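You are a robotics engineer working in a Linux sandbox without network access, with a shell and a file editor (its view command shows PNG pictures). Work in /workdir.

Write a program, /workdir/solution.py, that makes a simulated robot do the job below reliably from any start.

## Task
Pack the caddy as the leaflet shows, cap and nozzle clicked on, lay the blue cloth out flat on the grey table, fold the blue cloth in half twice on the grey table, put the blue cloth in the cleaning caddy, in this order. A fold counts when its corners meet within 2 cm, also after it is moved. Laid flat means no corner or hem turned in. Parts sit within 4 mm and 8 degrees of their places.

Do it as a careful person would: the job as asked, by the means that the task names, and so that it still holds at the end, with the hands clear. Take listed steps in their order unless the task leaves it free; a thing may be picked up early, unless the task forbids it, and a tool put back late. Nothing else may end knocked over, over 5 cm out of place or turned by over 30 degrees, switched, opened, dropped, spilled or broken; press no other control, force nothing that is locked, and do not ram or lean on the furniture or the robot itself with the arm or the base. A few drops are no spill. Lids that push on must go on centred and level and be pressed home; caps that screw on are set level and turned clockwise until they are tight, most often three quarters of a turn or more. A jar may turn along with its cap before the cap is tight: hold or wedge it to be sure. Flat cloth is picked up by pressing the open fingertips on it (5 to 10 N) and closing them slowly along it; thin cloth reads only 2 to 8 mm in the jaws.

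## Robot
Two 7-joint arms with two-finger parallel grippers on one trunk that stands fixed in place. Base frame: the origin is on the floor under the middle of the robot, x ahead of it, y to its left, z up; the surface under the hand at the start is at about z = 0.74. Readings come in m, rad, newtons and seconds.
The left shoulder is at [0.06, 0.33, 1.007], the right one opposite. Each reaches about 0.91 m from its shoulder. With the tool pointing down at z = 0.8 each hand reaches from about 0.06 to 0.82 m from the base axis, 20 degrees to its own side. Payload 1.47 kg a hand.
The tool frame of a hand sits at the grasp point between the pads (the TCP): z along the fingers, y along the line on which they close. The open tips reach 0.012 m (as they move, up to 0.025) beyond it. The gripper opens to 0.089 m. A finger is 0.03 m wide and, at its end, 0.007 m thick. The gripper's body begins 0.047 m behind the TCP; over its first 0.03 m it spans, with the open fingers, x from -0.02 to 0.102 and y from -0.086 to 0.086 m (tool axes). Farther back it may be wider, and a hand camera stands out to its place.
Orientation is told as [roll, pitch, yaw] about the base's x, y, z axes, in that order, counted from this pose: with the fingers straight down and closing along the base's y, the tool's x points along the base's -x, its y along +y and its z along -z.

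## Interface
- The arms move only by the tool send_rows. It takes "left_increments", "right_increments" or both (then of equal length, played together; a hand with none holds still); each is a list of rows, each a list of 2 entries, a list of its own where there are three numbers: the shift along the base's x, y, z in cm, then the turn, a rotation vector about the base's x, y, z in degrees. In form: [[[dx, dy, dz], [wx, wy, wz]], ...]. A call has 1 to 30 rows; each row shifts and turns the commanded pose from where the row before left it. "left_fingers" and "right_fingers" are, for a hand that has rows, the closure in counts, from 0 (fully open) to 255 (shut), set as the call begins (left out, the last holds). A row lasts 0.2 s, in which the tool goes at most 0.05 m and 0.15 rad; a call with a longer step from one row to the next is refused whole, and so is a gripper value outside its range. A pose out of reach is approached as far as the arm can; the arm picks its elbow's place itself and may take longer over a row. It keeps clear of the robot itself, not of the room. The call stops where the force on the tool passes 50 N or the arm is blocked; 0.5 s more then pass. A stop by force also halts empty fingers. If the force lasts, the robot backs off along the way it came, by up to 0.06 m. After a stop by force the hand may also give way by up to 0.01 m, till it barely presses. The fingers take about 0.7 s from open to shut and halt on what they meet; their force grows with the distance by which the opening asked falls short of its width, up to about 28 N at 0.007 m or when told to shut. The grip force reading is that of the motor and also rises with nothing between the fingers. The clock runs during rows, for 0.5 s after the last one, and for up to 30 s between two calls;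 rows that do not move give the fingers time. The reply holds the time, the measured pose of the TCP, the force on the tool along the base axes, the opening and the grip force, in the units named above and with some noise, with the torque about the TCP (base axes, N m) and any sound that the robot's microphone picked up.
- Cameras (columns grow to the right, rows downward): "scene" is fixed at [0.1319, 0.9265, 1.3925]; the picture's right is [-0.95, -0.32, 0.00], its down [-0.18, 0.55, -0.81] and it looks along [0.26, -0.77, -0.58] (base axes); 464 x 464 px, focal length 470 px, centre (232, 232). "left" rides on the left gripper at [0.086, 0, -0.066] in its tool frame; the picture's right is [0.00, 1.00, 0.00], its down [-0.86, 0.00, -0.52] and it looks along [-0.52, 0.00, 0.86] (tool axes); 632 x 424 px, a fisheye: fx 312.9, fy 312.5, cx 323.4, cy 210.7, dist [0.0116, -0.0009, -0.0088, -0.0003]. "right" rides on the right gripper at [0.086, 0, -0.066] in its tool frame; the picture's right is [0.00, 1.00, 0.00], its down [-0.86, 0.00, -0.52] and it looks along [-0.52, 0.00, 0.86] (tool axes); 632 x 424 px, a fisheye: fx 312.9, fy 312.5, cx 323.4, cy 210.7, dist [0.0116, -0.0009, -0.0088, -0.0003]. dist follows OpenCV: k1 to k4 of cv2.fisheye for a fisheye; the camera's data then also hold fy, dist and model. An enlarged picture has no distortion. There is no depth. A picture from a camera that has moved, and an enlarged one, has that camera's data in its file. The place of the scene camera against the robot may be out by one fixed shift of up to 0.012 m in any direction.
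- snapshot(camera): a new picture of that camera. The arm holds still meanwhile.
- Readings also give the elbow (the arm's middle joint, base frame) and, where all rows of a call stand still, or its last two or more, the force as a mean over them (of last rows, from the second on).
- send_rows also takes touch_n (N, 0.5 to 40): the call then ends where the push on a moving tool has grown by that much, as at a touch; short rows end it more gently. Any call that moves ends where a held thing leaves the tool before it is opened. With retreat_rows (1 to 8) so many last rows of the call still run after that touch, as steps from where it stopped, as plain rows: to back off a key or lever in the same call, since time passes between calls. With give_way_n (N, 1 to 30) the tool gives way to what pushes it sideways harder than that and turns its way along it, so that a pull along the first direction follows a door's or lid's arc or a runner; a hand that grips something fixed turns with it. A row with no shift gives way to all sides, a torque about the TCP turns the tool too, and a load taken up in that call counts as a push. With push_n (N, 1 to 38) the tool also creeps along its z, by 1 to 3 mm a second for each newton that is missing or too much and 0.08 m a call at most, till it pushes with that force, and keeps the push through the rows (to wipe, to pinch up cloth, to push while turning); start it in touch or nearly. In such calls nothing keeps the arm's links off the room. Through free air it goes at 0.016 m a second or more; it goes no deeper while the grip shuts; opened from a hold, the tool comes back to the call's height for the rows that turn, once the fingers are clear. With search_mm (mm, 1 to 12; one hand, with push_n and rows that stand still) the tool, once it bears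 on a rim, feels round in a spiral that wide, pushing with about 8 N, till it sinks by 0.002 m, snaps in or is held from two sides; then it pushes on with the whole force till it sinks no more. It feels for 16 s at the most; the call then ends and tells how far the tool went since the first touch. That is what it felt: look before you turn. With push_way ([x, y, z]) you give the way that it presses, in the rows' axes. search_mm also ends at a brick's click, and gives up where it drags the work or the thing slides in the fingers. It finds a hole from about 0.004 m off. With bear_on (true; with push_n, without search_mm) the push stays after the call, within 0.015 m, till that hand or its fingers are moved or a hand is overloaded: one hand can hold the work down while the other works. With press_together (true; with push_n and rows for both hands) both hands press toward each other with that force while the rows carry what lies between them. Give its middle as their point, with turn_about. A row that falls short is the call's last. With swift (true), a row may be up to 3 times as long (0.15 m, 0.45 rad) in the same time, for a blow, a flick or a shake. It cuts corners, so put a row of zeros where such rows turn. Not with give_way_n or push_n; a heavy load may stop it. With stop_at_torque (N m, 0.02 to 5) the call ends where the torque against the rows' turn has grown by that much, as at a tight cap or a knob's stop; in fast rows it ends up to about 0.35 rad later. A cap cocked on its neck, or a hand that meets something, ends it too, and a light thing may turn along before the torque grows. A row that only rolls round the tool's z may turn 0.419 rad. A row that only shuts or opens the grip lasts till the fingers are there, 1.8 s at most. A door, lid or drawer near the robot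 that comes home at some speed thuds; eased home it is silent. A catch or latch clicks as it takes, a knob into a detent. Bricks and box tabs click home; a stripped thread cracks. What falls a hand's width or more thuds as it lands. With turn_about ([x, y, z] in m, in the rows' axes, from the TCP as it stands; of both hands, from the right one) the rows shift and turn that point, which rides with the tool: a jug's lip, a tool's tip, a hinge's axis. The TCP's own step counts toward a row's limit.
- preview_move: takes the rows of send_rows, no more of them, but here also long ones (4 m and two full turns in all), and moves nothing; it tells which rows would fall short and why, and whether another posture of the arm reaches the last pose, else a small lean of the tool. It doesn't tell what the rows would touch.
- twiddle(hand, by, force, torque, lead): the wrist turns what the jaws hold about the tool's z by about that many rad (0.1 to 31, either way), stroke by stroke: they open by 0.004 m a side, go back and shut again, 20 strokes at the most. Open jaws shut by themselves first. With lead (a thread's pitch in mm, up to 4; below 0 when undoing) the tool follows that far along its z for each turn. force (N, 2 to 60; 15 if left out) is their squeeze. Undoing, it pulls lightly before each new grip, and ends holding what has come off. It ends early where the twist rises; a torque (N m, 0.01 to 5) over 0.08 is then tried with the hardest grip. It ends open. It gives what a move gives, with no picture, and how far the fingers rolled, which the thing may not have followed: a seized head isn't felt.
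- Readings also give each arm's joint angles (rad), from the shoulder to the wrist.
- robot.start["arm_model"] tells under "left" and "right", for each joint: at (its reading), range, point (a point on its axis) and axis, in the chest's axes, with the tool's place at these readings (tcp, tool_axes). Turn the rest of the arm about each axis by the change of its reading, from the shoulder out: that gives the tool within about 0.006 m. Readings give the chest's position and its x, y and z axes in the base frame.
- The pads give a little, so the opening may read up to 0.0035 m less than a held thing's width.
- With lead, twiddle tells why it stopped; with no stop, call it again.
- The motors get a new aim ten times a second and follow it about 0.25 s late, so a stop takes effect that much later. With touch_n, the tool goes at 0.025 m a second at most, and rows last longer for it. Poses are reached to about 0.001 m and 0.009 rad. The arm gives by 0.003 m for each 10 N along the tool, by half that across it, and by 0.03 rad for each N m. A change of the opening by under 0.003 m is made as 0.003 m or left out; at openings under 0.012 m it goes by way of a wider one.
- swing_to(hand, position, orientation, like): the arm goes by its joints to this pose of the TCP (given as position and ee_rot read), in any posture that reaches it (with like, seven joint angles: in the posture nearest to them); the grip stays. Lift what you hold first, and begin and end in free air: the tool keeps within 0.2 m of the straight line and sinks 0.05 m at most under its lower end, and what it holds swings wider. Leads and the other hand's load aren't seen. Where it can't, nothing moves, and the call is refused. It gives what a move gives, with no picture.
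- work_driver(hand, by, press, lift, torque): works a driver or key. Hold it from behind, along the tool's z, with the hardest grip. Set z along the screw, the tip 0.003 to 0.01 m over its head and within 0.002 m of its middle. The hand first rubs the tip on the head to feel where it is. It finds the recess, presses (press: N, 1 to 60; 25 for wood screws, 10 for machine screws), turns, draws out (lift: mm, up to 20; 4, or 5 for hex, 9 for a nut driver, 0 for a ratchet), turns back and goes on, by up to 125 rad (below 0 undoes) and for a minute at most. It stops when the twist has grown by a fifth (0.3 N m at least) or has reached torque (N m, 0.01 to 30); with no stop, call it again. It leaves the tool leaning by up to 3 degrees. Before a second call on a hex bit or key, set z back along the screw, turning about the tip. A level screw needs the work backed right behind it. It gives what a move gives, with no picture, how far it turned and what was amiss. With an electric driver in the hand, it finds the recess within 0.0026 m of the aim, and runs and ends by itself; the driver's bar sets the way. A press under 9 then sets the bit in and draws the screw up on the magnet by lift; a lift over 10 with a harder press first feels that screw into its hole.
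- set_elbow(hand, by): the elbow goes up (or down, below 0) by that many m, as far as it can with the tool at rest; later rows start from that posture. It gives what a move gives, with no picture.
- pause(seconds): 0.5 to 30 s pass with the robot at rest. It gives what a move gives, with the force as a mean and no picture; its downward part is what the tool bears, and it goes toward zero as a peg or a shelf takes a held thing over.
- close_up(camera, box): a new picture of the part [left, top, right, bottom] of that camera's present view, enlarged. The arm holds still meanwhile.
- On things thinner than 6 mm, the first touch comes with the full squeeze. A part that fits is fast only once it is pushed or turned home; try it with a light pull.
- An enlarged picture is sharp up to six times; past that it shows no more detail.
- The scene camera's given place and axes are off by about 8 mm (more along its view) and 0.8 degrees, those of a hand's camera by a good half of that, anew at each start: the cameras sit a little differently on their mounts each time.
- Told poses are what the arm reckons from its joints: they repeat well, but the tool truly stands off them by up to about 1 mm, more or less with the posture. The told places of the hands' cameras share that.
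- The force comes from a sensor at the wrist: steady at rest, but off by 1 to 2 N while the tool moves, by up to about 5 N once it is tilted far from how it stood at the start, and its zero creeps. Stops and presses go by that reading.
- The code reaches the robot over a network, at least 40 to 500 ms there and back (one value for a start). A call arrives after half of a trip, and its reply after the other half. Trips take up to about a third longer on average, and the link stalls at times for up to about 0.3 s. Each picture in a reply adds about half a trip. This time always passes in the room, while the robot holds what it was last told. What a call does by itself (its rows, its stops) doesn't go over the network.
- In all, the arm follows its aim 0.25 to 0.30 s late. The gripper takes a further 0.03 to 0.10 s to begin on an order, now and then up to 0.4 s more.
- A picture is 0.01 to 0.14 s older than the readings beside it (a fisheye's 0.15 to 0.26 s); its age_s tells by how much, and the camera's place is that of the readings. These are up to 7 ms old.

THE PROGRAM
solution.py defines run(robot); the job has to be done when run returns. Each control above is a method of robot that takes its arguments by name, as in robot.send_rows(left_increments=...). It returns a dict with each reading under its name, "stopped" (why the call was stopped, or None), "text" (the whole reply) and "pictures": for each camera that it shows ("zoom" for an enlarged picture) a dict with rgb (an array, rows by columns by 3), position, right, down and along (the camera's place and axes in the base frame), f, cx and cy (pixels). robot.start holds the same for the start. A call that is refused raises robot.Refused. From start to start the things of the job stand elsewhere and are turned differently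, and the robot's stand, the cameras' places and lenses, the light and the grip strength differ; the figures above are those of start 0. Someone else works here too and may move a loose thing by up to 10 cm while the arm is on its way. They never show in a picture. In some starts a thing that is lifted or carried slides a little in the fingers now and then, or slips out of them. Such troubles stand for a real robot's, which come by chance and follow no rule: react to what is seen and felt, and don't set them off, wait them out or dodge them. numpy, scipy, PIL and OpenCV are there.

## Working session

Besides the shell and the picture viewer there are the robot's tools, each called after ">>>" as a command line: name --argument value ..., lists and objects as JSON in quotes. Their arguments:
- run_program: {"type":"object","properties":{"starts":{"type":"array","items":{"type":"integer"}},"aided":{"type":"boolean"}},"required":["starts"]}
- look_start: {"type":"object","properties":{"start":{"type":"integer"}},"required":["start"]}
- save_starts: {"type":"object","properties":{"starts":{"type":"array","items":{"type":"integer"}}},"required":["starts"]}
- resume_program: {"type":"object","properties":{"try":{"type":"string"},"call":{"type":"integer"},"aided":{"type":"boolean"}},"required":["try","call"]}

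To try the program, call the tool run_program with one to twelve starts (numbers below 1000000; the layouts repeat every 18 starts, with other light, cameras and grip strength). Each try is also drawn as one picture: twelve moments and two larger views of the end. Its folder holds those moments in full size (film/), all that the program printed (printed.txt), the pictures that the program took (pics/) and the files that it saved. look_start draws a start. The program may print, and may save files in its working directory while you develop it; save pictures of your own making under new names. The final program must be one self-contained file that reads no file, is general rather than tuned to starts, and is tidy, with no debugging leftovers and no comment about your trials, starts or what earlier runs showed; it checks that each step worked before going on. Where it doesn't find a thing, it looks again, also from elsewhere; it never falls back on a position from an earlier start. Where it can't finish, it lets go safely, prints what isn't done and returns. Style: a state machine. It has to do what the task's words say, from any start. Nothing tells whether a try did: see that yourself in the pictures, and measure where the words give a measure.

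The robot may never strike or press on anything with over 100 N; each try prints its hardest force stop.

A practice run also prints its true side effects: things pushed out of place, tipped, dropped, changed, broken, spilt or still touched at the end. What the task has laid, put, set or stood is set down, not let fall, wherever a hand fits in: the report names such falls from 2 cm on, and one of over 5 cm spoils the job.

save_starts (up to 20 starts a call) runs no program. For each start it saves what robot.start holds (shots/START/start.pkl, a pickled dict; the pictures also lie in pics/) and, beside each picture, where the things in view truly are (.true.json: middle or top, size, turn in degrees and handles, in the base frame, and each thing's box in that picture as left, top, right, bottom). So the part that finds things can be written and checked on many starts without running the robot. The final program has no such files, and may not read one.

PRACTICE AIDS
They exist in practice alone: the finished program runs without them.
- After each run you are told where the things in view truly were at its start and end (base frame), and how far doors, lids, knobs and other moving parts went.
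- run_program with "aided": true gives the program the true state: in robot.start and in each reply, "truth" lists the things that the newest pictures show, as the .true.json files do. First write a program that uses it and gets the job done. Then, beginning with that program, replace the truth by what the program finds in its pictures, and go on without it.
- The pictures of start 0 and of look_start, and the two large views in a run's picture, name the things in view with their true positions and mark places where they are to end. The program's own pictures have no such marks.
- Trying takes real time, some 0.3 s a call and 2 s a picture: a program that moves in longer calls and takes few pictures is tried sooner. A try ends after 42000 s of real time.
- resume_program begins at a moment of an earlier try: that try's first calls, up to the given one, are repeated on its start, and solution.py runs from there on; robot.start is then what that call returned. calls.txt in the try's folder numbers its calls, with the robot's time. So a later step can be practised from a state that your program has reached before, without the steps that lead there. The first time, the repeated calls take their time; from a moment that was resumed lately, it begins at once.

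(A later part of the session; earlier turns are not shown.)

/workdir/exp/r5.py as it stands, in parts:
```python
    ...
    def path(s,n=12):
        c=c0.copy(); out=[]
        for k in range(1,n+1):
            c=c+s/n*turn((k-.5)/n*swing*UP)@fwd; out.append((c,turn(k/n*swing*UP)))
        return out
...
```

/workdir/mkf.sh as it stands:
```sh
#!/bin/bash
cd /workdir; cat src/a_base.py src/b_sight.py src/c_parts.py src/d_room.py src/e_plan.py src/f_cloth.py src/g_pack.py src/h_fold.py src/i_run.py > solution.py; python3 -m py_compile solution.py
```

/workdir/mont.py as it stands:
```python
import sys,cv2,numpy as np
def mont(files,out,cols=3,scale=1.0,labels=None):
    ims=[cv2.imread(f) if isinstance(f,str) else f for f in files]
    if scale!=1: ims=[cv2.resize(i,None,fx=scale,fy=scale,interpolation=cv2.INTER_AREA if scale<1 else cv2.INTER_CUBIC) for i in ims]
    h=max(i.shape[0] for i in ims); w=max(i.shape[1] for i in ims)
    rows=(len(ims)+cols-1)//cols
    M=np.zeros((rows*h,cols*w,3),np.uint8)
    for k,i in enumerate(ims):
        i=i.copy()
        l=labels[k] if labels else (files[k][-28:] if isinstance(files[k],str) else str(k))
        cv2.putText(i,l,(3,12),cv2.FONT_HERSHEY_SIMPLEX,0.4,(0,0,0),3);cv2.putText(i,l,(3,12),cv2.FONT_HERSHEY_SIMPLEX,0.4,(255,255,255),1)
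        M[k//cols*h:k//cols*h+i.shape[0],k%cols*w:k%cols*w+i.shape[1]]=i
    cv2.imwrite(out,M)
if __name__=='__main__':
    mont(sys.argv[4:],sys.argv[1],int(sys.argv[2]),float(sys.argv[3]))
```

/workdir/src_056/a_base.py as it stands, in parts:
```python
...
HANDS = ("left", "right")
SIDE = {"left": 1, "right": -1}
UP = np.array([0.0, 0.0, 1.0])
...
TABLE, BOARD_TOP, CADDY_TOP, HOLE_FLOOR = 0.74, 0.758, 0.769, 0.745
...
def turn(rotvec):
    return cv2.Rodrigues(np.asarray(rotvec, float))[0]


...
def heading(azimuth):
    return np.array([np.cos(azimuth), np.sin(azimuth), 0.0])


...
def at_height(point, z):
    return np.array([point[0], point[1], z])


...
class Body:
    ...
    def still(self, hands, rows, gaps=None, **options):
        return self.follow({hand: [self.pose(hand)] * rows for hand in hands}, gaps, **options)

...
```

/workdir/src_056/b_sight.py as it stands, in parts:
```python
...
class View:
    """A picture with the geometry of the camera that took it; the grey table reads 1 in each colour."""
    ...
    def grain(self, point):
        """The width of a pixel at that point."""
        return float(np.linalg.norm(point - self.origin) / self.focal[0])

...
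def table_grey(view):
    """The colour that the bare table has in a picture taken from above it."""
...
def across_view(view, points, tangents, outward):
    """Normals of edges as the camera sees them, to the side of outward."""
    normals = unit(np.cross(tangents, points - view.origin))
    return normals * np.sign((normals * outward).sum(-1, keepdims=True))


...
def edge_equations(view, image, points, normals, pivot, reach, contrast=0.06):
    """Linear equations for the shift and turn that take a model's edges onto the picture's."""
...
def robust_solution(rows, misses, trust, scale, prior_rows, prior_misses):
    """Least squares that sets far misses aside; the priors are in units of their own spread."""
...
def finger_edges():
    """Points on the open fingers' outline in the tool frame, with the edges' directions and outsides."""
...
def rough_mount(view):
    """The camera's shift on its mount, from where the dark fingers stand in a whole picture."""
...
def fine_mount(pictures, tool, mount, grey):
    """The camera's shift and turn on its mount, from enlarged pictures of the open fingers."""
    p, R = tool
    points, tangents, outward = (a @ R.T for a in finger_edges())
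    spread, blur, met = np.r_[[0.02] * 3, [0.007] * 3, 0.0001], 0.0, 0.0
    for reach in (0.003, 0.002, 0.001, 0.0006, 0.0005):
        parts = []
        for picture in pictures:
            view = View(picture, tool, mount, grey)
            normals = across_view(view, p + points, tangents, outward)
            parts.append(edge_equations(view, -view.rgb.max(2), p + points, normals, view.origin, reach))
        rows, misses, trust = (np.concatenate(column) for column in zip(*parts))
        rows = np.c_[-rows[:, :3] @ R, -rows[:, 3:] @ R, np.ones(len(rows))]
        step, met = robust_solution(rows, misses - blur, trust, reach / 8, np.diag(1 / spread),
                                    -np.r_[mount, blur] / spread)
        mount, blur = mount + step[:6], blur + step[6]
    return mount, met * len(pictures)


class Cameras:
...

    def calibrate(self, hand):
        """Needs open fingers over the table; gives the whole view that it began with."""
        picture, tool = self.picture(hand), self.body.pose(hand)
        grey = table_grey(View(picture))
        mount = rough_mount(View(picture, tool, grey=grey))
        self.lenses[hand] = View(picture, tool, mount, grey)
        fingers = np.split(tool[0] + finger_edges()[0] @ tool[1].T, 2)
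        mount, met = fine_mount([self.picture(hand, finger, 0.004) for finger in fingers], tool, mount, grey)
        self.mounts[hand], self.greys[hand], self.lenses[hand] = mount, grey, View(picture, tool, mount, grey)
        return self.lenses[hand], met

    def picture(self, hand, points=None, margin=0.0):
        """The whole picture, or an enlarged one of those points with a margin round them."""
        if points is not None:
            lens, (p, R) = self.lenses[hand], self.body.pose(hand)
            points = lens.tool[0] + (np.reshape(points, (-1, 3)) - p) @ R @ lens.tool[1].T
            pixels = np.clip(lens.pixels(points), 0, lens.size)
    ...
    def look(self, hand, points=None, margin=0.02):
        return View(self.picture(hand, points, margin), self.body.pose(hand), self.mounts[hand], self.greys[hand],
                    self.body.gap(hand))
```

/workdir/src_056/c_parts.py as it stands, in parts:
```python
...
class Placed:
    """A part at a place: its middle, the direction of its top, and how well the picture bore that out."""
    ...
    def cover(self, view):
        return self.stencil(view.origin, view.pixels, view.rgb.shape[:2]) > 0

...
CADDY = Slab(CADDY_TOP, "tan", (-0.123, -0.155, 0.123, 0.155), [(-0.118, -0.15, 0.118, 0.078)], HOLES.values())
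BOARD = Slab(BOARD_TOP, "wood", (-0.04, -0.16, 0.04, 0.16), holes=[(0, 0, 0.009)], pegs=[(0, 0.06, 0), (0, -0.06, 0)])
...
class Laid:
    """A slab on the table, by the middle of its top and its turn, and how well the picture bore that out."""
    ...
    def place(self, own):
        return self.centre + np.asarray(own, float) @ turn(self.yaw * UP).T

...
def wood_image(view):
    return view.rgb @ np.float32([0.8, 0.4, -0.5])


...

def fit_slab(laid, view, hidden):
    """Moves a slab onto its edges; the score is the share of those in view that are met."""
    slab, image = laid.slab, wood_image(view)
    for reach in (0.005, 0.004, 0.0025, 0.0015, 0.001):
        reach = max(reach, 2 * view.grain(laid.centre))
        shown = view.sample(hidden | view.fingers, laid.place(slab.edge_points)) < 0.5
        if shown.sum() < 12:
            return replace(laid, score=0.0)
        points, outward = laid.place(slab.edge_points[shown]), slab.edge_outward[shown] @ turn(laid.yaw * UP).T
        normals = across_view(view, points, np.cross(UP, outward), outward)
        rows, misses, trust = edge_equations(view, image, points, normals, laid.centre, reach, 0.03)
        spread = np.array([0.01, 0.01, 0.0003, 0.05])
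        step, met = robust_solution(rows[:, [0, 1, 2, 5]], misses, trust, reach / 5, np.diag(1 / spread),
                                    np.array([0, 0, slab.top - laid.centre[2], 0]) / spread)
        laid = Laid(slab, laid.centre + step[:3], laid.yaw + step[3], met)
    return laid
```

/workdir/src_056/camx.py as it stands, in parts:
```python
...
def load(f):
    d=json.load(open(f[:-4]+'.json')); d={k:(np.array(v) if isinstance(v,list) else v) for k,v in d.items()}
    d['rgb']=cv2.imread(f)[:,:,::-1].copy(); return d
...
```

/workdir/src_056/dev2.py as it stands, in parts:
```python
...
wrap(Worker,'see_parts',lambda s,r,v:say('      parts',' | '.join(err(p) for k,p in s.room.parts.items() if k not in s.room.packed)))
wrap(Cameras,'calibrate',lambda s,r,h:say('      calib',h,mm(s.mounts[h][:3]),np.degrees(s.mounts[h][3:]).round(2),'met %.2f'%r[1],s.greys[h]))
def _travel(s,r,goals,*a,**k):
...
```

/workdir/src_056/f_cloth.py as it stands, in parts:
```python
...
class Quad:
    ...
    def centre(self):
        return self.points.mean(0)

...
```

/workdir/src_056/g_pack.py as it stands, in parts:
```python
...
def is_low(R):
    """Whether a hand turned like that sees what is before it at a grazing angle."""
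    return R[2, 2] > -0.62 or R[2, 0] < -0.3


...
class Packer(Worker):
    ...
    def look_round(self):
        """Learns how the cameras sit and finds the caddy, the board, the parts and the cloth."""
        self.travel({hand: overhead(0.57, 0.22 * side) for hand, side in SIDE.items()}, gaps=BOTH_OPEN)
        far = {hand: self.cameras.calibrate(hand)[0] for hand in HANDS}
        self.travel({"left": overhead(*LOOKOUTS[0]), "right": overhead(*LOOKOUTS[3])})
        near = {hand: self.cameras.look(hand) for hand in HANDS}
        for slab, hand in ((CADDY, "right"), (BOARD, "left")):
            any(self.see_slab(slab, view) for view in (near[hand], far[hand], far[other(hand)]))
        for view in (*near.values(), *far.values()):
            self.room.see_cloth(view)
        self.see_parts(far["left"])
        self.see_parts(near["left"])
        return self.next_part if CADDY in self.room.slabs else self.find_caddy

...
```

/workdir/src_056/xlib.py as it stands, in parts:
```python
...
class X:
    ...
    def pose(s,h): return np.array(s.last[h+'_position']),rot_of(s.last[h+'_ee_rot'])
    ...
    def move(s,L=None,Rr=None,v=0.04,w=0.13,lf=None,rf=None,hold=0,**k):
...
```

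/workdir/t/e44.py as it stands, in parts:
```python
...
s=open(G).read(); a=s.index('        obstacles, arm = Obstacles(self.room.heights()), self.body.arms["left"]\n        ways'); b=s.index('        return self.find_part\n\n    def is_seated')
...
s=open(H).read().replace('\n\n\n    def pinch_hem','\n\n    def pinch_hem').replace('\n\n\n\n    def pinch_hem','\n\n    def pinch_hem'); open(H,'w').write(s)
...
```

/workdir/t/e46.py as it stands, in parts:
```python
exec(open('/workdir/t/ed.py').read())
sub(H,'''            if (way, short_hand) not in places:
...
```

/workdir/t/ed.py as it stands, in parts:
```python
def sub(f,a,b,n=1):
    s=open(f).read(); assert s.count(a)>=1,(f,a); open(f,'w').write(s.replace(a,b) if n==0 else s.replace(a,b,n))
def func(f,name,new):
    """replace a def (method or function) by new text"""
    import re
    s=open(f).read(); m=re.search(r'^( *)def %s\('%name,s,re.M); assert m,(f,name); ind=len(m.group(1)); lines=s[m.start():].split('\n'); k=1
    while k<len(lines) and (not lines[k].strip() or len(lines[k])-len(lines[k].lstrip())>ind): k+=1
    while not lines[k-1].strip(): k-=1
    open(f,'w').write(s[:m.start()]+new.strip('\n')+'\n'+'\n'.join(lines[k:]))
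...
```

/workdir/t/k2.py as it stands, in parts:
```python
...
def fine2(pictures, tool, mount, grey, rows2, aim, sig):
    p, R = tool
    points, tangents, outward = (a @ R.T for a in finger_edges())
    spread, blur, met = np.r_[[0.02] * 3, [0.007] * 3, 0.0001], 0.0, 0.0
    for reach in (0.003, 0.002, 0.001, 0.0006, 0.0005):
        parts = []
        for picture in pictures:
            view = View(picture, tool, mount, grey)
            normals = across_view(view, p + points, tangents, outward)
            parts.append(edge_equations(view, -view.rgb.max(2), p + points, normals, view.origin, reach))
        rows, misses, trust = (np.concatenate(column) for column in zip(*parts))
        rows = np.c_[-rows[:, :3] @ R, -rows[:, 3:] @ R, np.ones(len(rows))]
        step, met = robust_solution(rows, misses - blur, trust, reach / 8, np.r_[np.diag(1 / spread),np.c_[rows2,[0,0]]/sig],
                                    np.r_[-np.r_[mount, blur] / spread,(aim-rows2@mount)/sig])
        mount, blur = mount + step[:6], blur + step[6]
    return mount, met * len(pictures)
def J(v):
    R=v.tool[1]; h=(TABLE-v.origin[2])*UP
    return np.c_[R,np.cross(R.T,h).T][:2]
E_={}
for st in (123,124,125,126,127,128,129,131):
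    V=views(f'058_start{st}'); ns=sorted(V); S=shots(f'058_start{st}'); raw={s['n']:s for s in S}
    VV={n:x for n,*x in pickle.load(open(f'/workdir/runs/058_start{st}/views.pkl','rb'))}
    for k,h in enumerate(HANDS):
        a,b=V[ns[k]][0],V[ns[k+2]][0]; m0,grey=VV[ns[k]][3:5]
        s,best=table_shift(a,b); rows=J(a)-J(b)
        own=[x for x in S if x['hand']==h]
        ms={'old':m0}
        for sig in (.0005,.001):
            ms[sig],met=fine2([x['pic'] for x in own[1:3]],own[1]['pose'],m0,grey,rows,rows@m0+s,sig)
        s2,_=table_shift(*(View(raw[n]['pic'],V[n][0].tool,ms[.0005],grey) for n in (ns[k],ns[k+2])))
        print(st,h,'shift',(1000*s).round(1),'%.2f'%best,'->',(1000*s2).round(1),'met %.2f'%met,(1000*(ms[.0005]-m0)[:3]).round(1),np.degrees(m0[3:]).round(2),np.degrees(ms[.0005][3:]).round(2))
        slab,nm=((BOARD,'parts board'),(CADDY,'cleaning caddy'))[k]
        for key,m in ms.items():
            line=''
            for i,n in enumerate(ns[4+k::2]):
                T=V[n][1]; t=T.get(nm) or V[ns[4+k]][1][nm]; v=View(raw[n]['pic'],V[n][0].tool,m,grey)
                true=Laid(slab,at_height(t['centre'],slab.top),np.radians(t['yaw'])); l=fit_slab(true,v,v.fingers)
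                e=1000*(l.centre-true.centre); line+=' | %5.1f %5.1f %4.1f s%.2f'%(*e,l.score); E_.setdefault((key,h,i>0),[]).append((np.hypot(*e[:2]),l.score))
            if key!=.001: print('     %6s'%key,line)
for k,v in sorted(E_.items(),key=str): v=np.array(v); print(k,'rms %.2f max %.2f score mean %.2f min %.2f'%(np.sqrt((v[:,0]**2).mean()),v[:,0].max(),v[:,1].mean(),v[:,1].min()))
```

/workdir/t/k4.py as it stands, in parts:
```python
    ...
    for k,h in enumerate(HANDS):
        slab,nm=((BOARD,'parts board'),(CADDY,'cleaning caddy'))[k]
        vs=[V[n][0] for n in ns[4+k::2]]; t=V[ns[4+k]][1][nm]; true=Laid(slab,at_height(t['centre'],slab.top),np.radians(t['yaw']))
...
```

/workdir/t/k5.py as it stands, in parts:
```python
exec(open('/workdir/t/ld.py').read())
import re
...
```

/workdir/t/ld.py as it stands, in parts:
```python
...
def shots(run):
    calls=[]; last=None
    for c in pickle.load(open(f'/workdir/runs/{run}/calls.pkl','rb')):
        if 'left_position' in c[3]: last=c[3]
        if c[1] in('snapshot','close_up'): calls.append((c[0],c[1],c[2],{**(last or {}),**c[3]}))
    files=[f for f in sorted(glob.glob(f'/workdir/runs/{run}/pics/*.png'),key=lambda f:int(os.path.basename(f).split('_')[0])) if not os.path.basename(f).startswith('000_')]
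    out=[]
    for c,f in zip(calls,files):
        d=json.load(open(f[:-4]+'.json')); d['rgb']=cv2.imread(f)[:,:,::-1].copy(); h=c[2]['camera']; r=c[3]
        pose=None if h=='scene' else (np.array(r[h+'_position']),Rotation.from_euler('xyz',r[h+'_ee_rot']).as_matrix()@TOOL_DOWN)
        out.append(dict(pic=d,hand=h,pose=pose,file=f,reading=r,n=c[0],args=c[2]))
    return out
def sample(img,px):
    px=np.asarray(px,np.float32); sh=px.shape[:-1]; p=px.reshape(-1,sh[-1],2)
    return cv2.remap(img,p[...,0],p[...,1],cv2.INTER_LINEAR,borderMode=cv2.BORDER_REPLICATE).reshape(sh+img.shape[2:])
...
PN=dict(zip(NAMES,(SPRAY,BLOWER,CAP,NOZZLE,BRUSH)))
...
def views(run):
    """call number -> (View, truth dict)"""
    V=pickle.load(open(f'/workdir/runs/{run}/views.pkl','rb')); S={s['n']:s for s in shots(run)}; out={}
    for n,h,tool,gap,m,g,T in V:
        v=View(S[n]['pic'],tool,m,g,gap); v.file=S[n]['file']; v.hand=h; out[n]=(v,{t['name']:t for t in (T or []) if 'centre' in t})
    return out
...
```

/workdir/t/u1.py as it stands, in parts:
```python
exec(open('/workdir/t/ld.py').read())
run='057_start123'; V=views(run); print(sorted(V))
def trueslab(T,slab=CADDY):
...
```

```bash
cd /workdir && ls runs/055_start11*/pics | wc -l; cat > t/k6.py <<'E'
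exec(open('/workdir/t/ld.py').read())
def fit2(laid, view, hidden, zs=.001, ts=.007):
    slab, image, lean = laid.slab, wood_image(view), np.zeros(3)
    for reach in (0.005, 0.004, 0.0025, 0.0015, 0.001):
        reach = max(reach, 2 * view.grain(laid.centre))
        shown = view.sample(hidden | view.fingers, laid.place(slab.edge_points)) < 0.5
        if shown.sum() < 12:
            return replace(laid, score=0.0)
        R = turn(lean) @ turn(laid.yaw * UP)
        points, outward = laid.centre + slab.edge_points[shown] @ R.T, slab.edge_outward[shown] @ R.T
        normals = across_view(view, points, np.cross(UP, outward), outward)
        equations = edge_equations(view, image, points, normals, laid.centre, reach, 0.03)
        spread = np.array([0.01, 0.01, zs, ts, ts, 0.05])
        step, met = robust_solution(*equations, reach / 5, np.diag(1 / spread),
                                    np.r_[0, 0, slab.top - laid.centre[2], -lean] / spread)
        laid, lean = Laid(slab, laid.centre + step[:3], laid.yaw + step[5], met), lean + step[3:] * [1, 1, 0]
    return laid
res={}; rng=np.random.default_rng(0)
for run in [os.path.basename(d) for d in sorted(glob.glob('runs/055_start11[2-9]')+glob.glob('runs/055_start12*')+glob.glob('runs/057*'))]:
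    if not glob.glob(f'runs/{run}/pics/*'): continue
    V=views(run)
    for n,(v,T) in V.items():
        if 'cleaning caddy' not in T: continue
        t=T['cleaning caddy']; true=Laid(CADDY,at_height(t['centre'],.769),np.radians(t['yaw']))
        if np.linalg.norm(v.tool[0]-true.centre)>.3 or is_low(v.tool[1]): continue
        hidden=np.zeros(v.rgb.shape[:2],bool)
        for nm,p in PN.items():
            if nm in T and T[nm]['tilt']<20: hidden|=cv2.dilate(np.uint8(Placed(p,np.array(T[nm]['centre']),UP).cover(v)),np.ones((9,9)))>0
        shown=v.sample(hidden|v.fingers,true.place(CADDY.edge_points))<.5
        if shown.sum()<40: continue
        mid=CADDY.edge_points[shown].mean(0)
        wrong=Laid(CADDY,true.centre+rng.uniform(.012,.05)*heading(rng.uniform(0,7)),true.yaw)
        for key,f in (('old',fit_slab),('z1',lambda *a:fit2(*a,.001,1e-5)),('z1t.4',fit2),('z.5t.4',lambda *a:fit2(*a,.0005,.007)),('z.5t.2',lambda *a:fit2(*a,.0005,.0035))):
            l=f(true,v,hidden); w=f(wrong,v,hidden); e=np.linalg.norm((l.place(mid)-true.place(mid))[:2])
            res.setdefault(key,[]).append((1000*e,l.score,w.score*(np.linalg.norm((w.place(mid)-true.place(mid))[:2])>.005),run=='057_start123'))
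for k,v in res.items():
    v=np.array(v); print(k,len(v),'err rms %.2f p95 %.2f'%(np.sqrt((v[:,0]**2).mean()),np.percentile(v[:,0],95)),'score pct',np.percentile(v[:,1],[0,2,5,25,50]).round(2),'123:',v[v[:,3]>0,1].round(2)[:9],'wrong',np.percentile(v[:,2],[50,90,98,100]).round(2))
E
python3 t/k6.py
```

```text
1095Traceback (most recent call last):
  File "/workdir/t/k6.py", line 25, in <module>
    if np.linalg.norm(v.tool[0]-true.centre)>.3 or is_low(v.tool[1]): continue
                                                   ^^^^^^
NameError: name 'is_low' is not defined
```

```bash
cd /workdir && sed -i 's/or is_low(v.tool\[1\])/or v.tool[1][2,2]>-.62 or v.tool[1][2,0]<-.3/' t/k6.py && python3 t/k6.py
```

```text
old 152 err rms 1.71 p95 3.29 score pct [0.51 0.52 0.55 0.83 0.98] 123: [0.92 0.78 0.87 0.51 0.65 0.55 0.63 0.53 0.55] wrong [0.08 0.4  0.49 0.56]
z1 152 err rms 1.71 p95 3.30 score pct [0.5  0.55 0.65 0.95 0.99] 123: [0.99 0.8  0.91 0.54 0.98 0.98 0.96 0.56 0.55] wrong [0.08 0.41 0.49 0.56]
z1t.4 152 err rms 1.68 p95 3.07 score pct [0.56 0.65 0.73 0.96 0.99] 123: [1.   0.9  0.96 0.67 0.98 0.99 0.99 0.58 0.63] wrong [0.08 0.4  0.49 0.55]
z.5t.4 152 err rms 1.69 p95 3.14 score pct [0.5  0.55 0.63 0.92 0.98] 123: [0.98 0.9  0.91 0.5  0.73 0.67 0.67 0.55 0.56] wrong [0.08 0.4  0.49 0.56]
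z.5t.2 152 err rms 1.70 p95 3.24 score pct [0.5  0.54 0.59 0.9  0.98] 123: [0.97 0.9  0.87 0.51 0.67 0.63 0.65 0.55 0.55] wrong [0.08 0.4  0.49 0.55]
```

```bash
cd /workdir && cat > t/e58.py <<'EOF'
exec(open('/workdir/t/ed.py').read())
func(C,'fit_slab','''
def fit_slab(laid, view, hidden):
    """Moves a slab onto its edges; the score is the share of those in view that are met. It may seem to lean a little,
    since the arm doesn't know its own pose exactly."""
    slab, image, lean = laid.slab, wood_image(view), np.zeros(3)
    spread = np.array([0.01, 0.01, 0.001, 0.007, 0.007, 0.05])
    for reach in (0.005, 0.004, 0.0025, 0.0015, 0.001):
        reach = max(reach, 2 * view.grain(laid.centre))
        shown = view.sample(hidden | view.fingers, laid.place(slab.edge_points)) < 0.5
        if shown.sum() < 12:
            return replace(laid, score=0.0)
        R = turn(lean) @ turn(laid.yaw * UP)
        points, outward = laid.centre + slab.edge_points[shown] @ R.T, slab.edge_outward[shown] @ R.T
        normals = across_view(view, points, np.cross(UP, outward), outward)
        equations = edge_equations(view, image, points, normals, laid.centre, reach, 0.03)
        step, met = robust_solution(*equations, reach / 5, np.diag(1 / spread),
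                                    np.r_[0, 0, slab.top - laid.centre[2], -lean] / spread)
        laid, lean = Laid(slab, laid.centre + step[:3], laid.yaw + step[5], met), lean + step[3:] * [1, 1, 0]
    return replace(laid, centre=at_height(laid.centre, slab.top))
''')
sub(B,'''        mount, blur = mount + step[:6], blur + step[6]
    return mount, met * len(pictures)
''','''        mount, blur = mount + step[:6], blur + step[6]
    return mount


def table_shift(first, second):
    """How far the table seems to have shifted between two views from one point, and how alike they are then."""
    steps = 0.001 * np.arange(-200, 201)
    grid = at_height(first.origin, TABLE) + np.dstack([*np.meshgrid(steps, steps), np.zeros((401, 401))])
    details = []
    for view in (first, second):
        light = np.log(view.rgb.sum(2) + 0.1)
        detail = np.clip(light - cv2.GaussianBlur(light, (0, 0), 2.5), -0.04, 0.04)
        detail[cv2.dilate(np.uint8(view.fingers), np.ones((25, 25))) > 0] = 0
        details.append(np.nan_to_num(view.sample(detail, grid)))
    scores = cv2.matchTemplate(details[1], details[0][16:-16, 16:-16], cv2.TM_CCOEFF_NORMED)
    _, likeness, _, place = cv2.minMaxLoc(cv2.resize(scores, None, fx=10, fy=10, interpolation=cv2.INTER_CUBIC))
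    return 0.001 * ((np.array(place) + 0.5) / 10 - 16.5), likeness


def mount_swing(first, second):
    """What the fingers can't show of the mount: a turn about the TCP, from two views down that face different ways."""
    shift, likeness = table_shift(first, second)
    if likeness < 0.3 or np.linalg.norm(shift) > 0.012:
        return np.zeros(6)
    below = at_height(first.origin, TABLE)
    effects = [np.cross(R.T, below - p).T[:2] for p, R in (first.tool, second.tool)]
    swing = np.linalg.lstsq(effects[0] - effects[1], shift, rcond=0.1)[0]
    return np.r_[np.cross(swing, (first.origin - first.tool[0]) @ first.tool[1]), swing]
''')
sub(B,'''    spread, blur, met = np.r_[[0.02] * 3, [0.007] * 3, 0.0001], 0.0, 0.0
''','''    spread, blur = np.r_[[0.02] * 3, [0.007] * 3, 0.0001], 0.0
''')
sub(B,'''        step, met = robust_solution(rows, misses - blur, trust, reach / 8, np.diag(1 / spread),
                                    -np.r_[mount, blur] / spread)
''','''        step, _ = robust_solution(rows, misses - blur, trust, reach / 8, np.diag(1 / spread),
                                  -np.r_[mount, blur] / spread)
''')
func(B,'calibrate','''
    def calibrate(self, hand):
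        """Needs open fingers and the camera looking down on the table; gives a whole view from there."""
        picture, (p, R) = self.picture(hand), self.body.pose(hand)
        grey = self.greys[hand] = table_grey(View(picture))
        mount = rough_mount(View(picture, (p, R), grey=grey))
        self.lenses[hand] = View(picture, (p, R), mount, grey)
        enlarged = [self.picture(hand, finger, 0.004) for finger in np.split(p + finger_edges()[0] @ R.T, 2)]
        self.mounts[hand] = fine_mount(enlarged, (p, R), mount, grey)
        first, quarter = View(picture, (p, R), self.mounts[hand], grey), turn(-SIDE[hand] * np.pi / 2 * UP)
        self.body.move(hand, first.origin + quarter @ (p - first.origin), quarter @ R)
        self.body.still([hand], 2)
        self.mounts[hand] += mount_swing(first, self.look(hand))
        self.lenses[hand] = View(picture, (p, R), self.mounts[hand], grey)
        return self.lenses[hand]
''')
sub(G,"self.cameras.calibrate(hand)[0]","self.cameras.calibrate(hand)")
sub('/workdir/src/dev2.py',",'met %.2f'%r[1],",",")
EOF
python3 t/e58.py && ./mkf.sh && cat > t/k7.py <<'E'
exec(open('/workdir/t/ld.py').read())
E_={}
for st in (123,124,125,126,127,128,129,131):
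    V=views(f'058_start{st}'); ns=sorted(V); raw={s['n']:s for s in shots(f'058_start{st}')}
    VV={n:x for n,*x in pickle.load(open(f'/workdir/runs/058_start{st}/views.pkl','rb'))}
    for k,h in enumerate(HANDS):
        m0,grey=VV[ns[k]][3:5]; d=mount_swing(V[ns[k]][0],V[ns[k+2]][0])
        slab,nm=((BOARD,'parts board'),(CADDY,'cleaning caddy'))[k]; t=V[ns[4+k]][1][nm]; true=Laid(slab,at_height(t['centre'],slab.top),np.radians(t['yaw']))
        for key,m in (('old',m0),('new',m0+d)):
            es=[]; line=''
            for i,n in enumerate(ns[4+k::2]):
                v=View(raw[n]['pic'],V[n][0].tool,m,grey); l=fit_slab(true,v,v.fingers); es.append(1000*(l.centre-true.centre)[:2]); line+=' | %5.1f %5.1f s%.2f'%(*es[-1],l.score); E_.setdefault((key,h,'score'),[]).append(l.score)
            es=np.array(es); E_.setdefault((key,h,'err'),[]).extend(np.linalg.norm(es,axis=1)); E_.setdefault((key,h,'spread'),[]).extend(np.linalg.norm(es-es.mean(0),axis=1))
            if key=='new': print(st,h[0],np.degrees(d[3:]).round(2),line)
for k,v in sorted(E_.items(),key=lambda kv:kv[0][1:]): v=np.array(v); print(k,'rms %.2f min %.2f max %.2f'%(np.sqrt((v**2).mean()),v.min(),v.max()))
E
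python3 t/k7.py
```

```text
123 l [-0.12 -0.32 -0.06]  |   0.8   0.1 s0.84 |   0.5   0.1 s0.79 |   0.6   0.2 s0.87 |  -0.1  -0.2 s0.80
123 r [0.29 0.09 0.13]  |  -1.7  -1.4 s1.00 |  -0.6   0.1 s1.00 |  -1.1   0.2 s1.00 |  -2.0  -0.4 s1.00
124 l [-0.09  0.02 -0.04]  |  -0.9   0.2 s0.93 |  -0.1   0.5 s0.93 |  -0.3   0.7 s0.91 |  -1.0   0.1 s0.91
124 r [-0.3  -0.15 -0.13]  |   0.0  -0.9 s1.00 |   0.0  -0.6 s0.99 |  -0.3  -0.6 s0.99 |  -0.0  -0.9 s1.00
125 l [0.21 0.17 0.1 ]  |  -0.4   1.4 s0.90 |   0.1   1.2 s0.96 |  -0.6   1.0 s0.93 |  -0.7  -0.1 s0.95
125 r [ 0.01 -0.29  0.  ]  |  -1.8   1.8 s0.99 |  -1.1   1.1 s0.98 |  -0.5   1.6 s1.00 |  -1.1   1.9 s0.98
126 l [-0.1   0.13 -0.04]  |   0.6  -0.2 s0.85 |   1.1   0.2 s0.88 |   0.4   1.0 s0.88 |   0.3   0.8 s0.94
126 r [-0.2  -0.62 -0.09]  |  -0.1  -1.0 s1.00 |   0.3  -0.4 s1.00 |  -0.1  -0.2 s1.00 |  -0.3  -0.5 s1.00
127 l [-0.02 -0.59 -0.01]  |  -0.6  -0.4 s0.80 |  -0.9   0.1 s0.87 |  -0.7  -0.5 s0.88 |  -0.9  -0.6 s0.88
127 r [-0.08  0.01 -0.04]  |  -0.1   0.5 s0.99 |  -0.8  -0.0 s1.00 |  -0.4   0.1 s0.99 |  -0.2   0.3 s0.99
128 l [ 0.05 -0.1   0.02]  |   0.2   0.6 s0.93 |   0.1   0.9 s0.91 |   0.5   0.8 s0.89 |  -0.5   0.2 s0.81
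128 r [-0.15 -0.24 -0.06]  |  -0.5  -0.4 s1.00 |   0.5  -0.3 s1.00 |  -0.1  -0.1 s0.99 |  -0.2  -0.3 s1.00
129 l [-0.18 -0.23 -0.08]  |   0.7   0.9 s0.74 |   0.9   0.4 s0.74 |   0.8   0.4 s0.84 |   0.3   0.1 s0.74
129 r [-0.45 -0.24 -0.2 ]  |   1.2  -1.1 s0.99 |   1.1  -0.3 s0.99 |   0.9  -0.3 s1.00 |   0.6  -0.5 s0.99
131 l [-0.1   0.13 -0.04]  |  -0.7   0.1 s0.95 |  -0.6   1.1 s0.95 |  -0.5   0.2 s0.94 |  -0.4   0.5 s0.92
131 r [-0.25 -0.18 -0.11]  |   0.2   1.5 s0.97 |  -0.4  -0.0 s0.97 |  -0.1   0.3 s0.97 |   0.1   1.0 s0.96
('old', 'left', 'err') rms 1.46 min 0.38 max 2.81
('new', 'left', 'err') rms 0.88 min 0.28 max 1.42
('old', 'left', 'score') rms 0.88 min 0.74 max 0.96
('new', 'left', 'score') rms 0.88 min 0.74 max 0.96
('old', 'left', 'spread') rms 0.97 min 0.28 max 2.09
('new', 'left', 'spread') rms 0.46 min 0.10 max 1.02
('old', 'right', 'err') rms 1.73 min 0.26 max 3.89
('new', 'right', 'err') rms 1.15 min 0.17 max 2.57
('old', 'right', 'score') rms 0.99 min 0.96 max 1.00
('new', 'right', 'score') rms 0.99 min 0.96 max 1.00
('old', 'right', 'spread') rms 1.18 min 0.11 max 2.28
('new', 'right', 'spread') rms 0.51 min 0.11 max 1.12
```

```bash
cd /workdir; ls runs/056_start131 runs/056_start131/pics | head -80; grep -n "push_n\|search" runs/056_start131/calls.txt | cut -c1-200 | tail -20; grep -n -A22 "SEAT_PART nozzle" runs/057_start131/log.txt | cut -c1-220
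```

```text
runs/056_start131:
calls.txt
film
film.png
pics
printed.txt
solution.py

runs/056_start131/pics:
000_left.json
000_left.png
000_right.json
000_right.png
000_scene.json
000_scene.png
003_left.json
003_left.png
004_zoom.json
004_zoom.png
005_zoom.json
005_zoom.png
006_right.json
006_right.png
007_zoom.json
007_zoom.png
008_zoom.json
008_zoom.png
011_left.json
011_left.png
012_right.json
012_right.png
017_zoom.json
017_zoom.png
024_zoom.json
024_zoom.png
026_zoom.json
026_zoom.png
034_zoom.json
034_zoom.png
037_left.json
037_left.png
040_zoom.json
040_zoom.png
047_zoom.json
047_zoom.png
054_zoom.json
054_zoom.png
057_left.json
057_left.png
060_zoom.json
060_zoom.png
068_zoom.json
068_zoom.png
070_zoom.json
070_zoom.png
078_zoom.json
078_zoom.png
080_left.json
080_left.png
083_zoom.json
083_zoom.png
085_zoom.json
085_zoom.png
091_zoom.json
091_zoom.png
101_zoom.json
101_zoom.png
103_left.json
103_left.png
106_zoom.json
106_zoom.png
107_left.json
107_left.png
109_left.json
109_left.png
112_zoom.json
112_zoom.png
113_left.json
113_left.png
115_left.json
114:#102 t=235.7 real=282 SEAT_PART nozzle | l [ 0.4806 -0.1458  0.9266] gap 14.7
115-   #104 send_rows STOP stopped in row 3 (left hand): the force on the tool changed by as much as was asked; the commanded pose now li
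116-      down 12.1 F [ 0.4 -0.1  0.5]
117-      press 37 {} z 0.8510 F [-6.2  1.2 28. ] gap 14.7 False [0.442, -0.22, 0.852]
118-      press 2 {} z 0.8520 F [-2.2 -2.3  9.3] gap 14.7 False [0.441, -0.217, 0.853]
119-   #107 send_rows TEXT the left tool went since the first touch: [-0.0054, -0.0008, 0.0027]
120-      press 36 {'search_mm': 5} z 0.8548 F [ 4.  -0.4  8.1] gap 14.7 False [0.436, -0.218, 0.856]
121-      press 37 {} z 0.8505 F [ 0.1  4.1 34.1] gap 14.7 False [0.438, -0.221, 0.852]
122-      press 2 {} z 0.8524 F [ 3.2 -0.8 12.8] gap 14.7 False [0.436, -0.219, 0.853]
123-#111 t=266.3 real=349 CHECK_SEAT nozzle | l [ 0.4687 -0.15    0.8964] gap 34.8
124-#113 t=267.9 real=351 NOTE_PACKED nozzle | l [ 0.4685 -0.1504  0.8964] gap 88.5
125-#113 t=267.9 real=351 PRESS_HOME nozzle | l [ 0.4685 -0.1504  0.8964] gap 88.5
126-      press 18 {} z 0.8599 F [-0.2  0.5  8.3] gap 14.7 False [0.448, -0.204, 0.858]
127-      press 2 {} z 0.8600 F [0.9 0.3 3. ] gap 14.7 False [0.447, -0.204, 0.858]
128-   #130 send_rows STOP stopped in row 9 (right hand): the force on the tool changed by as much as was asked; the commanded pose now l
129-      down 8.8 F [0.5 0.  0.8]
130-      press 37 {} z 0.9008 F [ 1.3  1.  34.3] gap 0.0 False [0.452, -0.202, 0.855]
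131-   #132 send_rows TEXT heard: snap
132-      press 2 {} z 0.9006 F [ 0.7  0.7 10.3] gap 0.0 True [0.449, -0.203, 0.854]
133-#133 t=311.3 real=394 CHECK_SEAT nozzle | r [ 0.4411 -0.2093  0.9334] gap 0.0
134-#135 t=312.9 real=396 NOTE_PACKED nozzle | r [ 0.4414 -0.2093  0.9335] gap 88.8
135-#135 t=312.9 real=396 NEXT_PART nozzle | r [ 0.4414 -0.2093  0.9335] gap 88.8
```

```bash
cd /workdir && sed -n '84,135p' runs/056_start131/calls.txt | cut -c1-170; grep -n -B14 "SEAT_PART nozzle" runs/057_start131/log.txt | cut -c1-220; cd runs/056_start131/pics; python3 /workdir/mont.py /workdir/v/a.png 3 0.8 083_zoom.png 085_zoom.png 091_zoom.png 101_zoom.png 103_left.png 106_zoom.png 2>&1 | tail -2; ls | grep png | tail -20
```

```text
84 196.9 s send_rows
85 197.2 s snapshot
86 200.8 s send_rows
87 201.1 s close_up
88 202.6 s snapshot
89 206.2 s send_rows
90 206.5 s snapshot
91 210.4 s send_rows
92 210.8 s snapshot
93 218.5 s send_rows
94 218.7 s close_up
95 221.4 s send_rows
96 223.7 s send_rows
97 224.8 s send_rows
98 231.8 s send_rows
99 232.8 s send_rows
100 233.1 s close_up
101 235.6 s send_rows
102 235.9 s close_up
103 238.0 s send_rows
104 239.7 s send_rows
105 241.7 s send_rows
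106 242.9 s send_rows
107 259.9 s send_rows
108 261.9 s send_rows
109 263.1 s send_rows
110 265.3 s send_rows
111 267.1 s send_rows
112 268.5 s send_rows
113 268.8 s close_up
114 275.1 s send_rows
115 276.1 s send_rows
116 279.8 s send_rows
117 280.8 s send_rows
118 284.0 s send_rows
119 285.7 s send_rows
120 287.3 s send_rows
121 289.1 s send_rows
122 292.1 s send_rows
123 295.2 s send_rows
124 296.9 s send_rows
125 298.5 s send_rows
126 300.4 s send_rows
127 304.0 s send_rows
128 304.3 s snapshot
129 306.0 s send_rows
130 308.4 s send_rows
131 309.4 s send_rows
132 312.6 s send_rows
133 314.2 s send_rows
134 315.8 s send_rows
135 317.7 s send_rows
100-#88 t=201.0 real=238 FIND_PART nozzle | l [0.464  0.1473 0.8889] gap 88.5
101-      slab wood True [0.392  0.3494 0.758 ] 274 1.00
102-      parts nozzle s0.41 [0.4779 0.1394 0.7459] t100.0 ERR[ 272.9 -167.6   -0.1] T100
103-      slab tan True [ 0.4171 -0.3463  0.769 ] 25 0.72
104-      parts nozzle s0.51 [0.2054 0.3053 0.7459] t100.0 ERR[ 0.4 -1.7 -0.1] T100
105-#92 t=210.7 real=248 REACH_FOR_PART nozzle | l [ 0.3004 -0.      1.059 ] gap 88.5
106-      plan left g-45/13 2.83: az255 ln55 c2.06 o23 > az60 ln-44 c0.16 o34 FINAL
107-      see nozzle s0.81 [0.2053 0.3073 0.746 ] t100.0 ERR[ 0.3  0.3 -0. ] T100
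108-      plan left g-45/13 2.50: az250 ln55 c1.96 o23 > az60 ln-44 c0.16 o34 FINAL
109-#94 t=218.7 real=257 GRASP_PART nozzle | l [0.2191 0.3583 0.8044] gap 88.5
110-#97 t=224.9 real=261 CARRY_PART nozzle | l [0.2069 0.3094 0.7691] gap 14.7
111-      seat True caddy s0.84 base blower s0.96 [ 0.4464 -0.2058  0.791 ] t0.3 ERR[ 0.4 -1.8 -1. ] T0
112-#101 t=235.7 real=280 AIM_PART nozzle | l [ 0.4806 -0.1458  0.9266] gap 14.7
113-      held nominal nozzle s1.00 [ 0.469  -0.1659  0.9281] t0.3 ERR[-0.   1.1  0.1] T2 | fit nozzle s0.26 [ 0.469  -0.1659  0.9281] t0.3 ERR[-0.   1.1  0.1] T2 d_tool [-0.1 -0.  -0.1] dang 0.0
114:#102 t=235.7 real=282 SEAT_PART nozzle | l [ 0.4806 -0.1458  0.9266] gap 14.7
107_left.png
109_left.png
112_zoom.png
113_left.png
115_left.png
117_left.png
120_zoom.png
127_zoom.png
129_zoom.png
141_zoom.png
158_right.png
168_right.png
170_right.png
173_zoom.png
175_right.png
177_zoom.png
179_right.png
182_zoom.png
184_right.png
186_zoom.png
```

View /workdir/v/a.png

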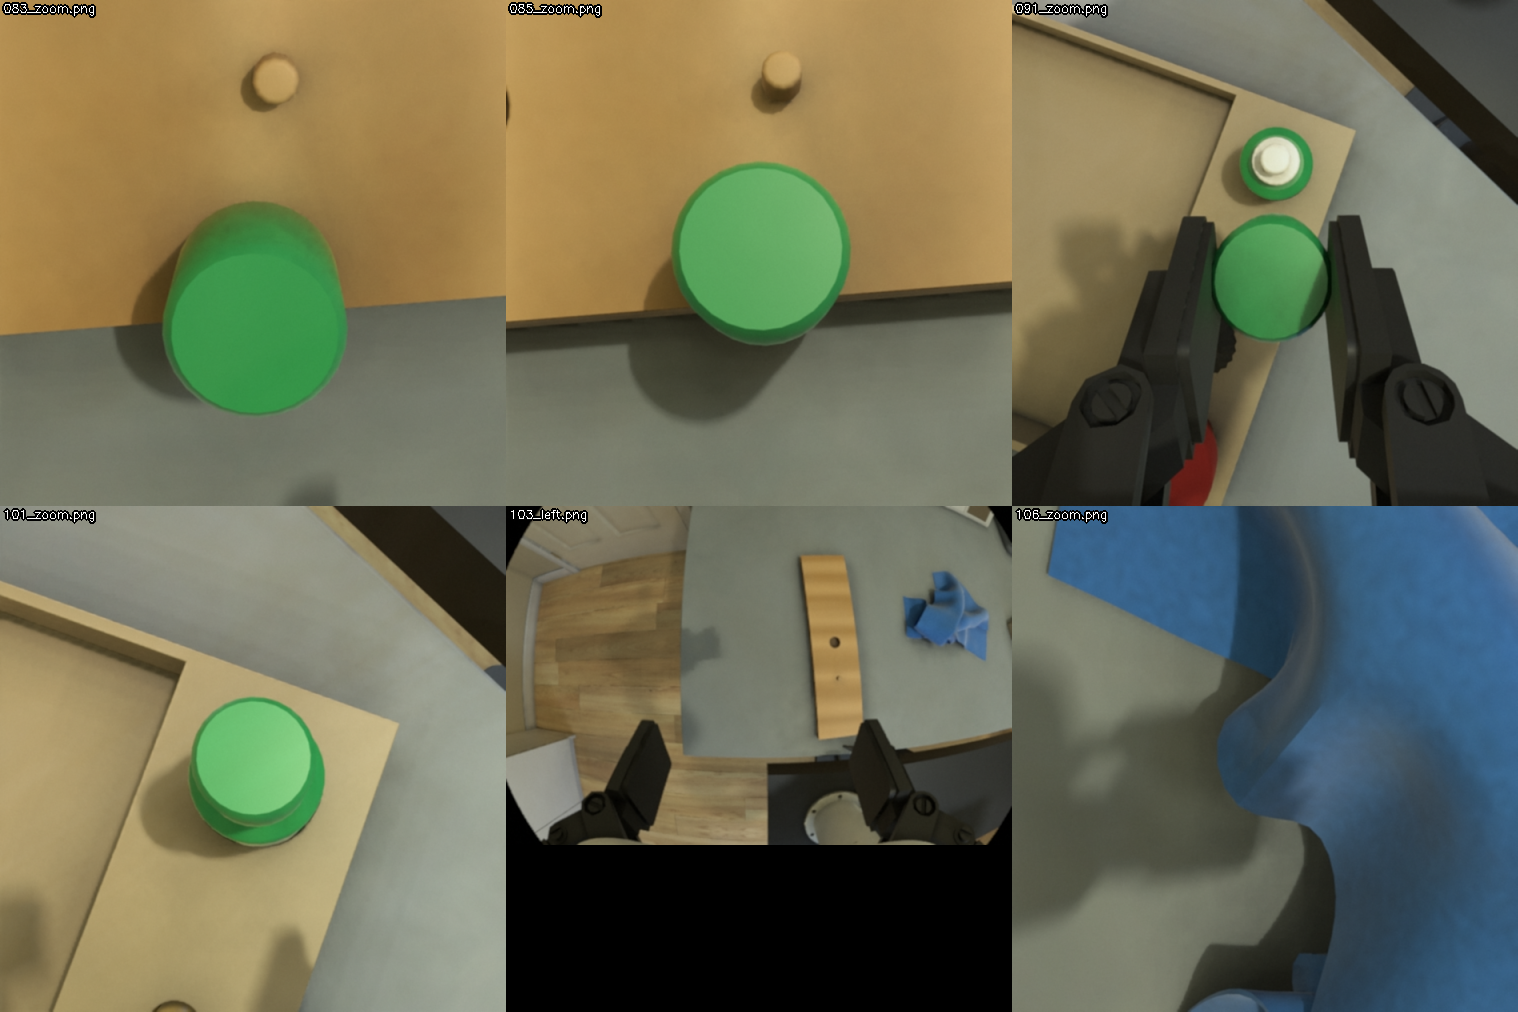

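```bash
cd /workdir/runs/056_start131/pics; python3 /workdir/mont.py /workdir/v/a.png 3 0.8 129_zoom.png 141_zoom.png 158_right.png 168_right.png 170_right.png 173_zoom.png; sed -n '135,150p' ../calls.txt
```

```text
135 317.7 s send_rows
136 320.2 s send_rows
137 320.4 s snapshot
138 323.3 s send_rows
139 323.5 s snapshot
140 333.1 s send_rows
141 333.4 s close_up
142 338.2 s send_rows
143 338.5 s snapshot
144 344.0 s send_rows
145 344.2 s close_up
146 349.1 s send_rows
147 349.4 s snapshot
148 354.9 s send_rows
149 355.1 s close_up
150 360.0 s send_rows
```

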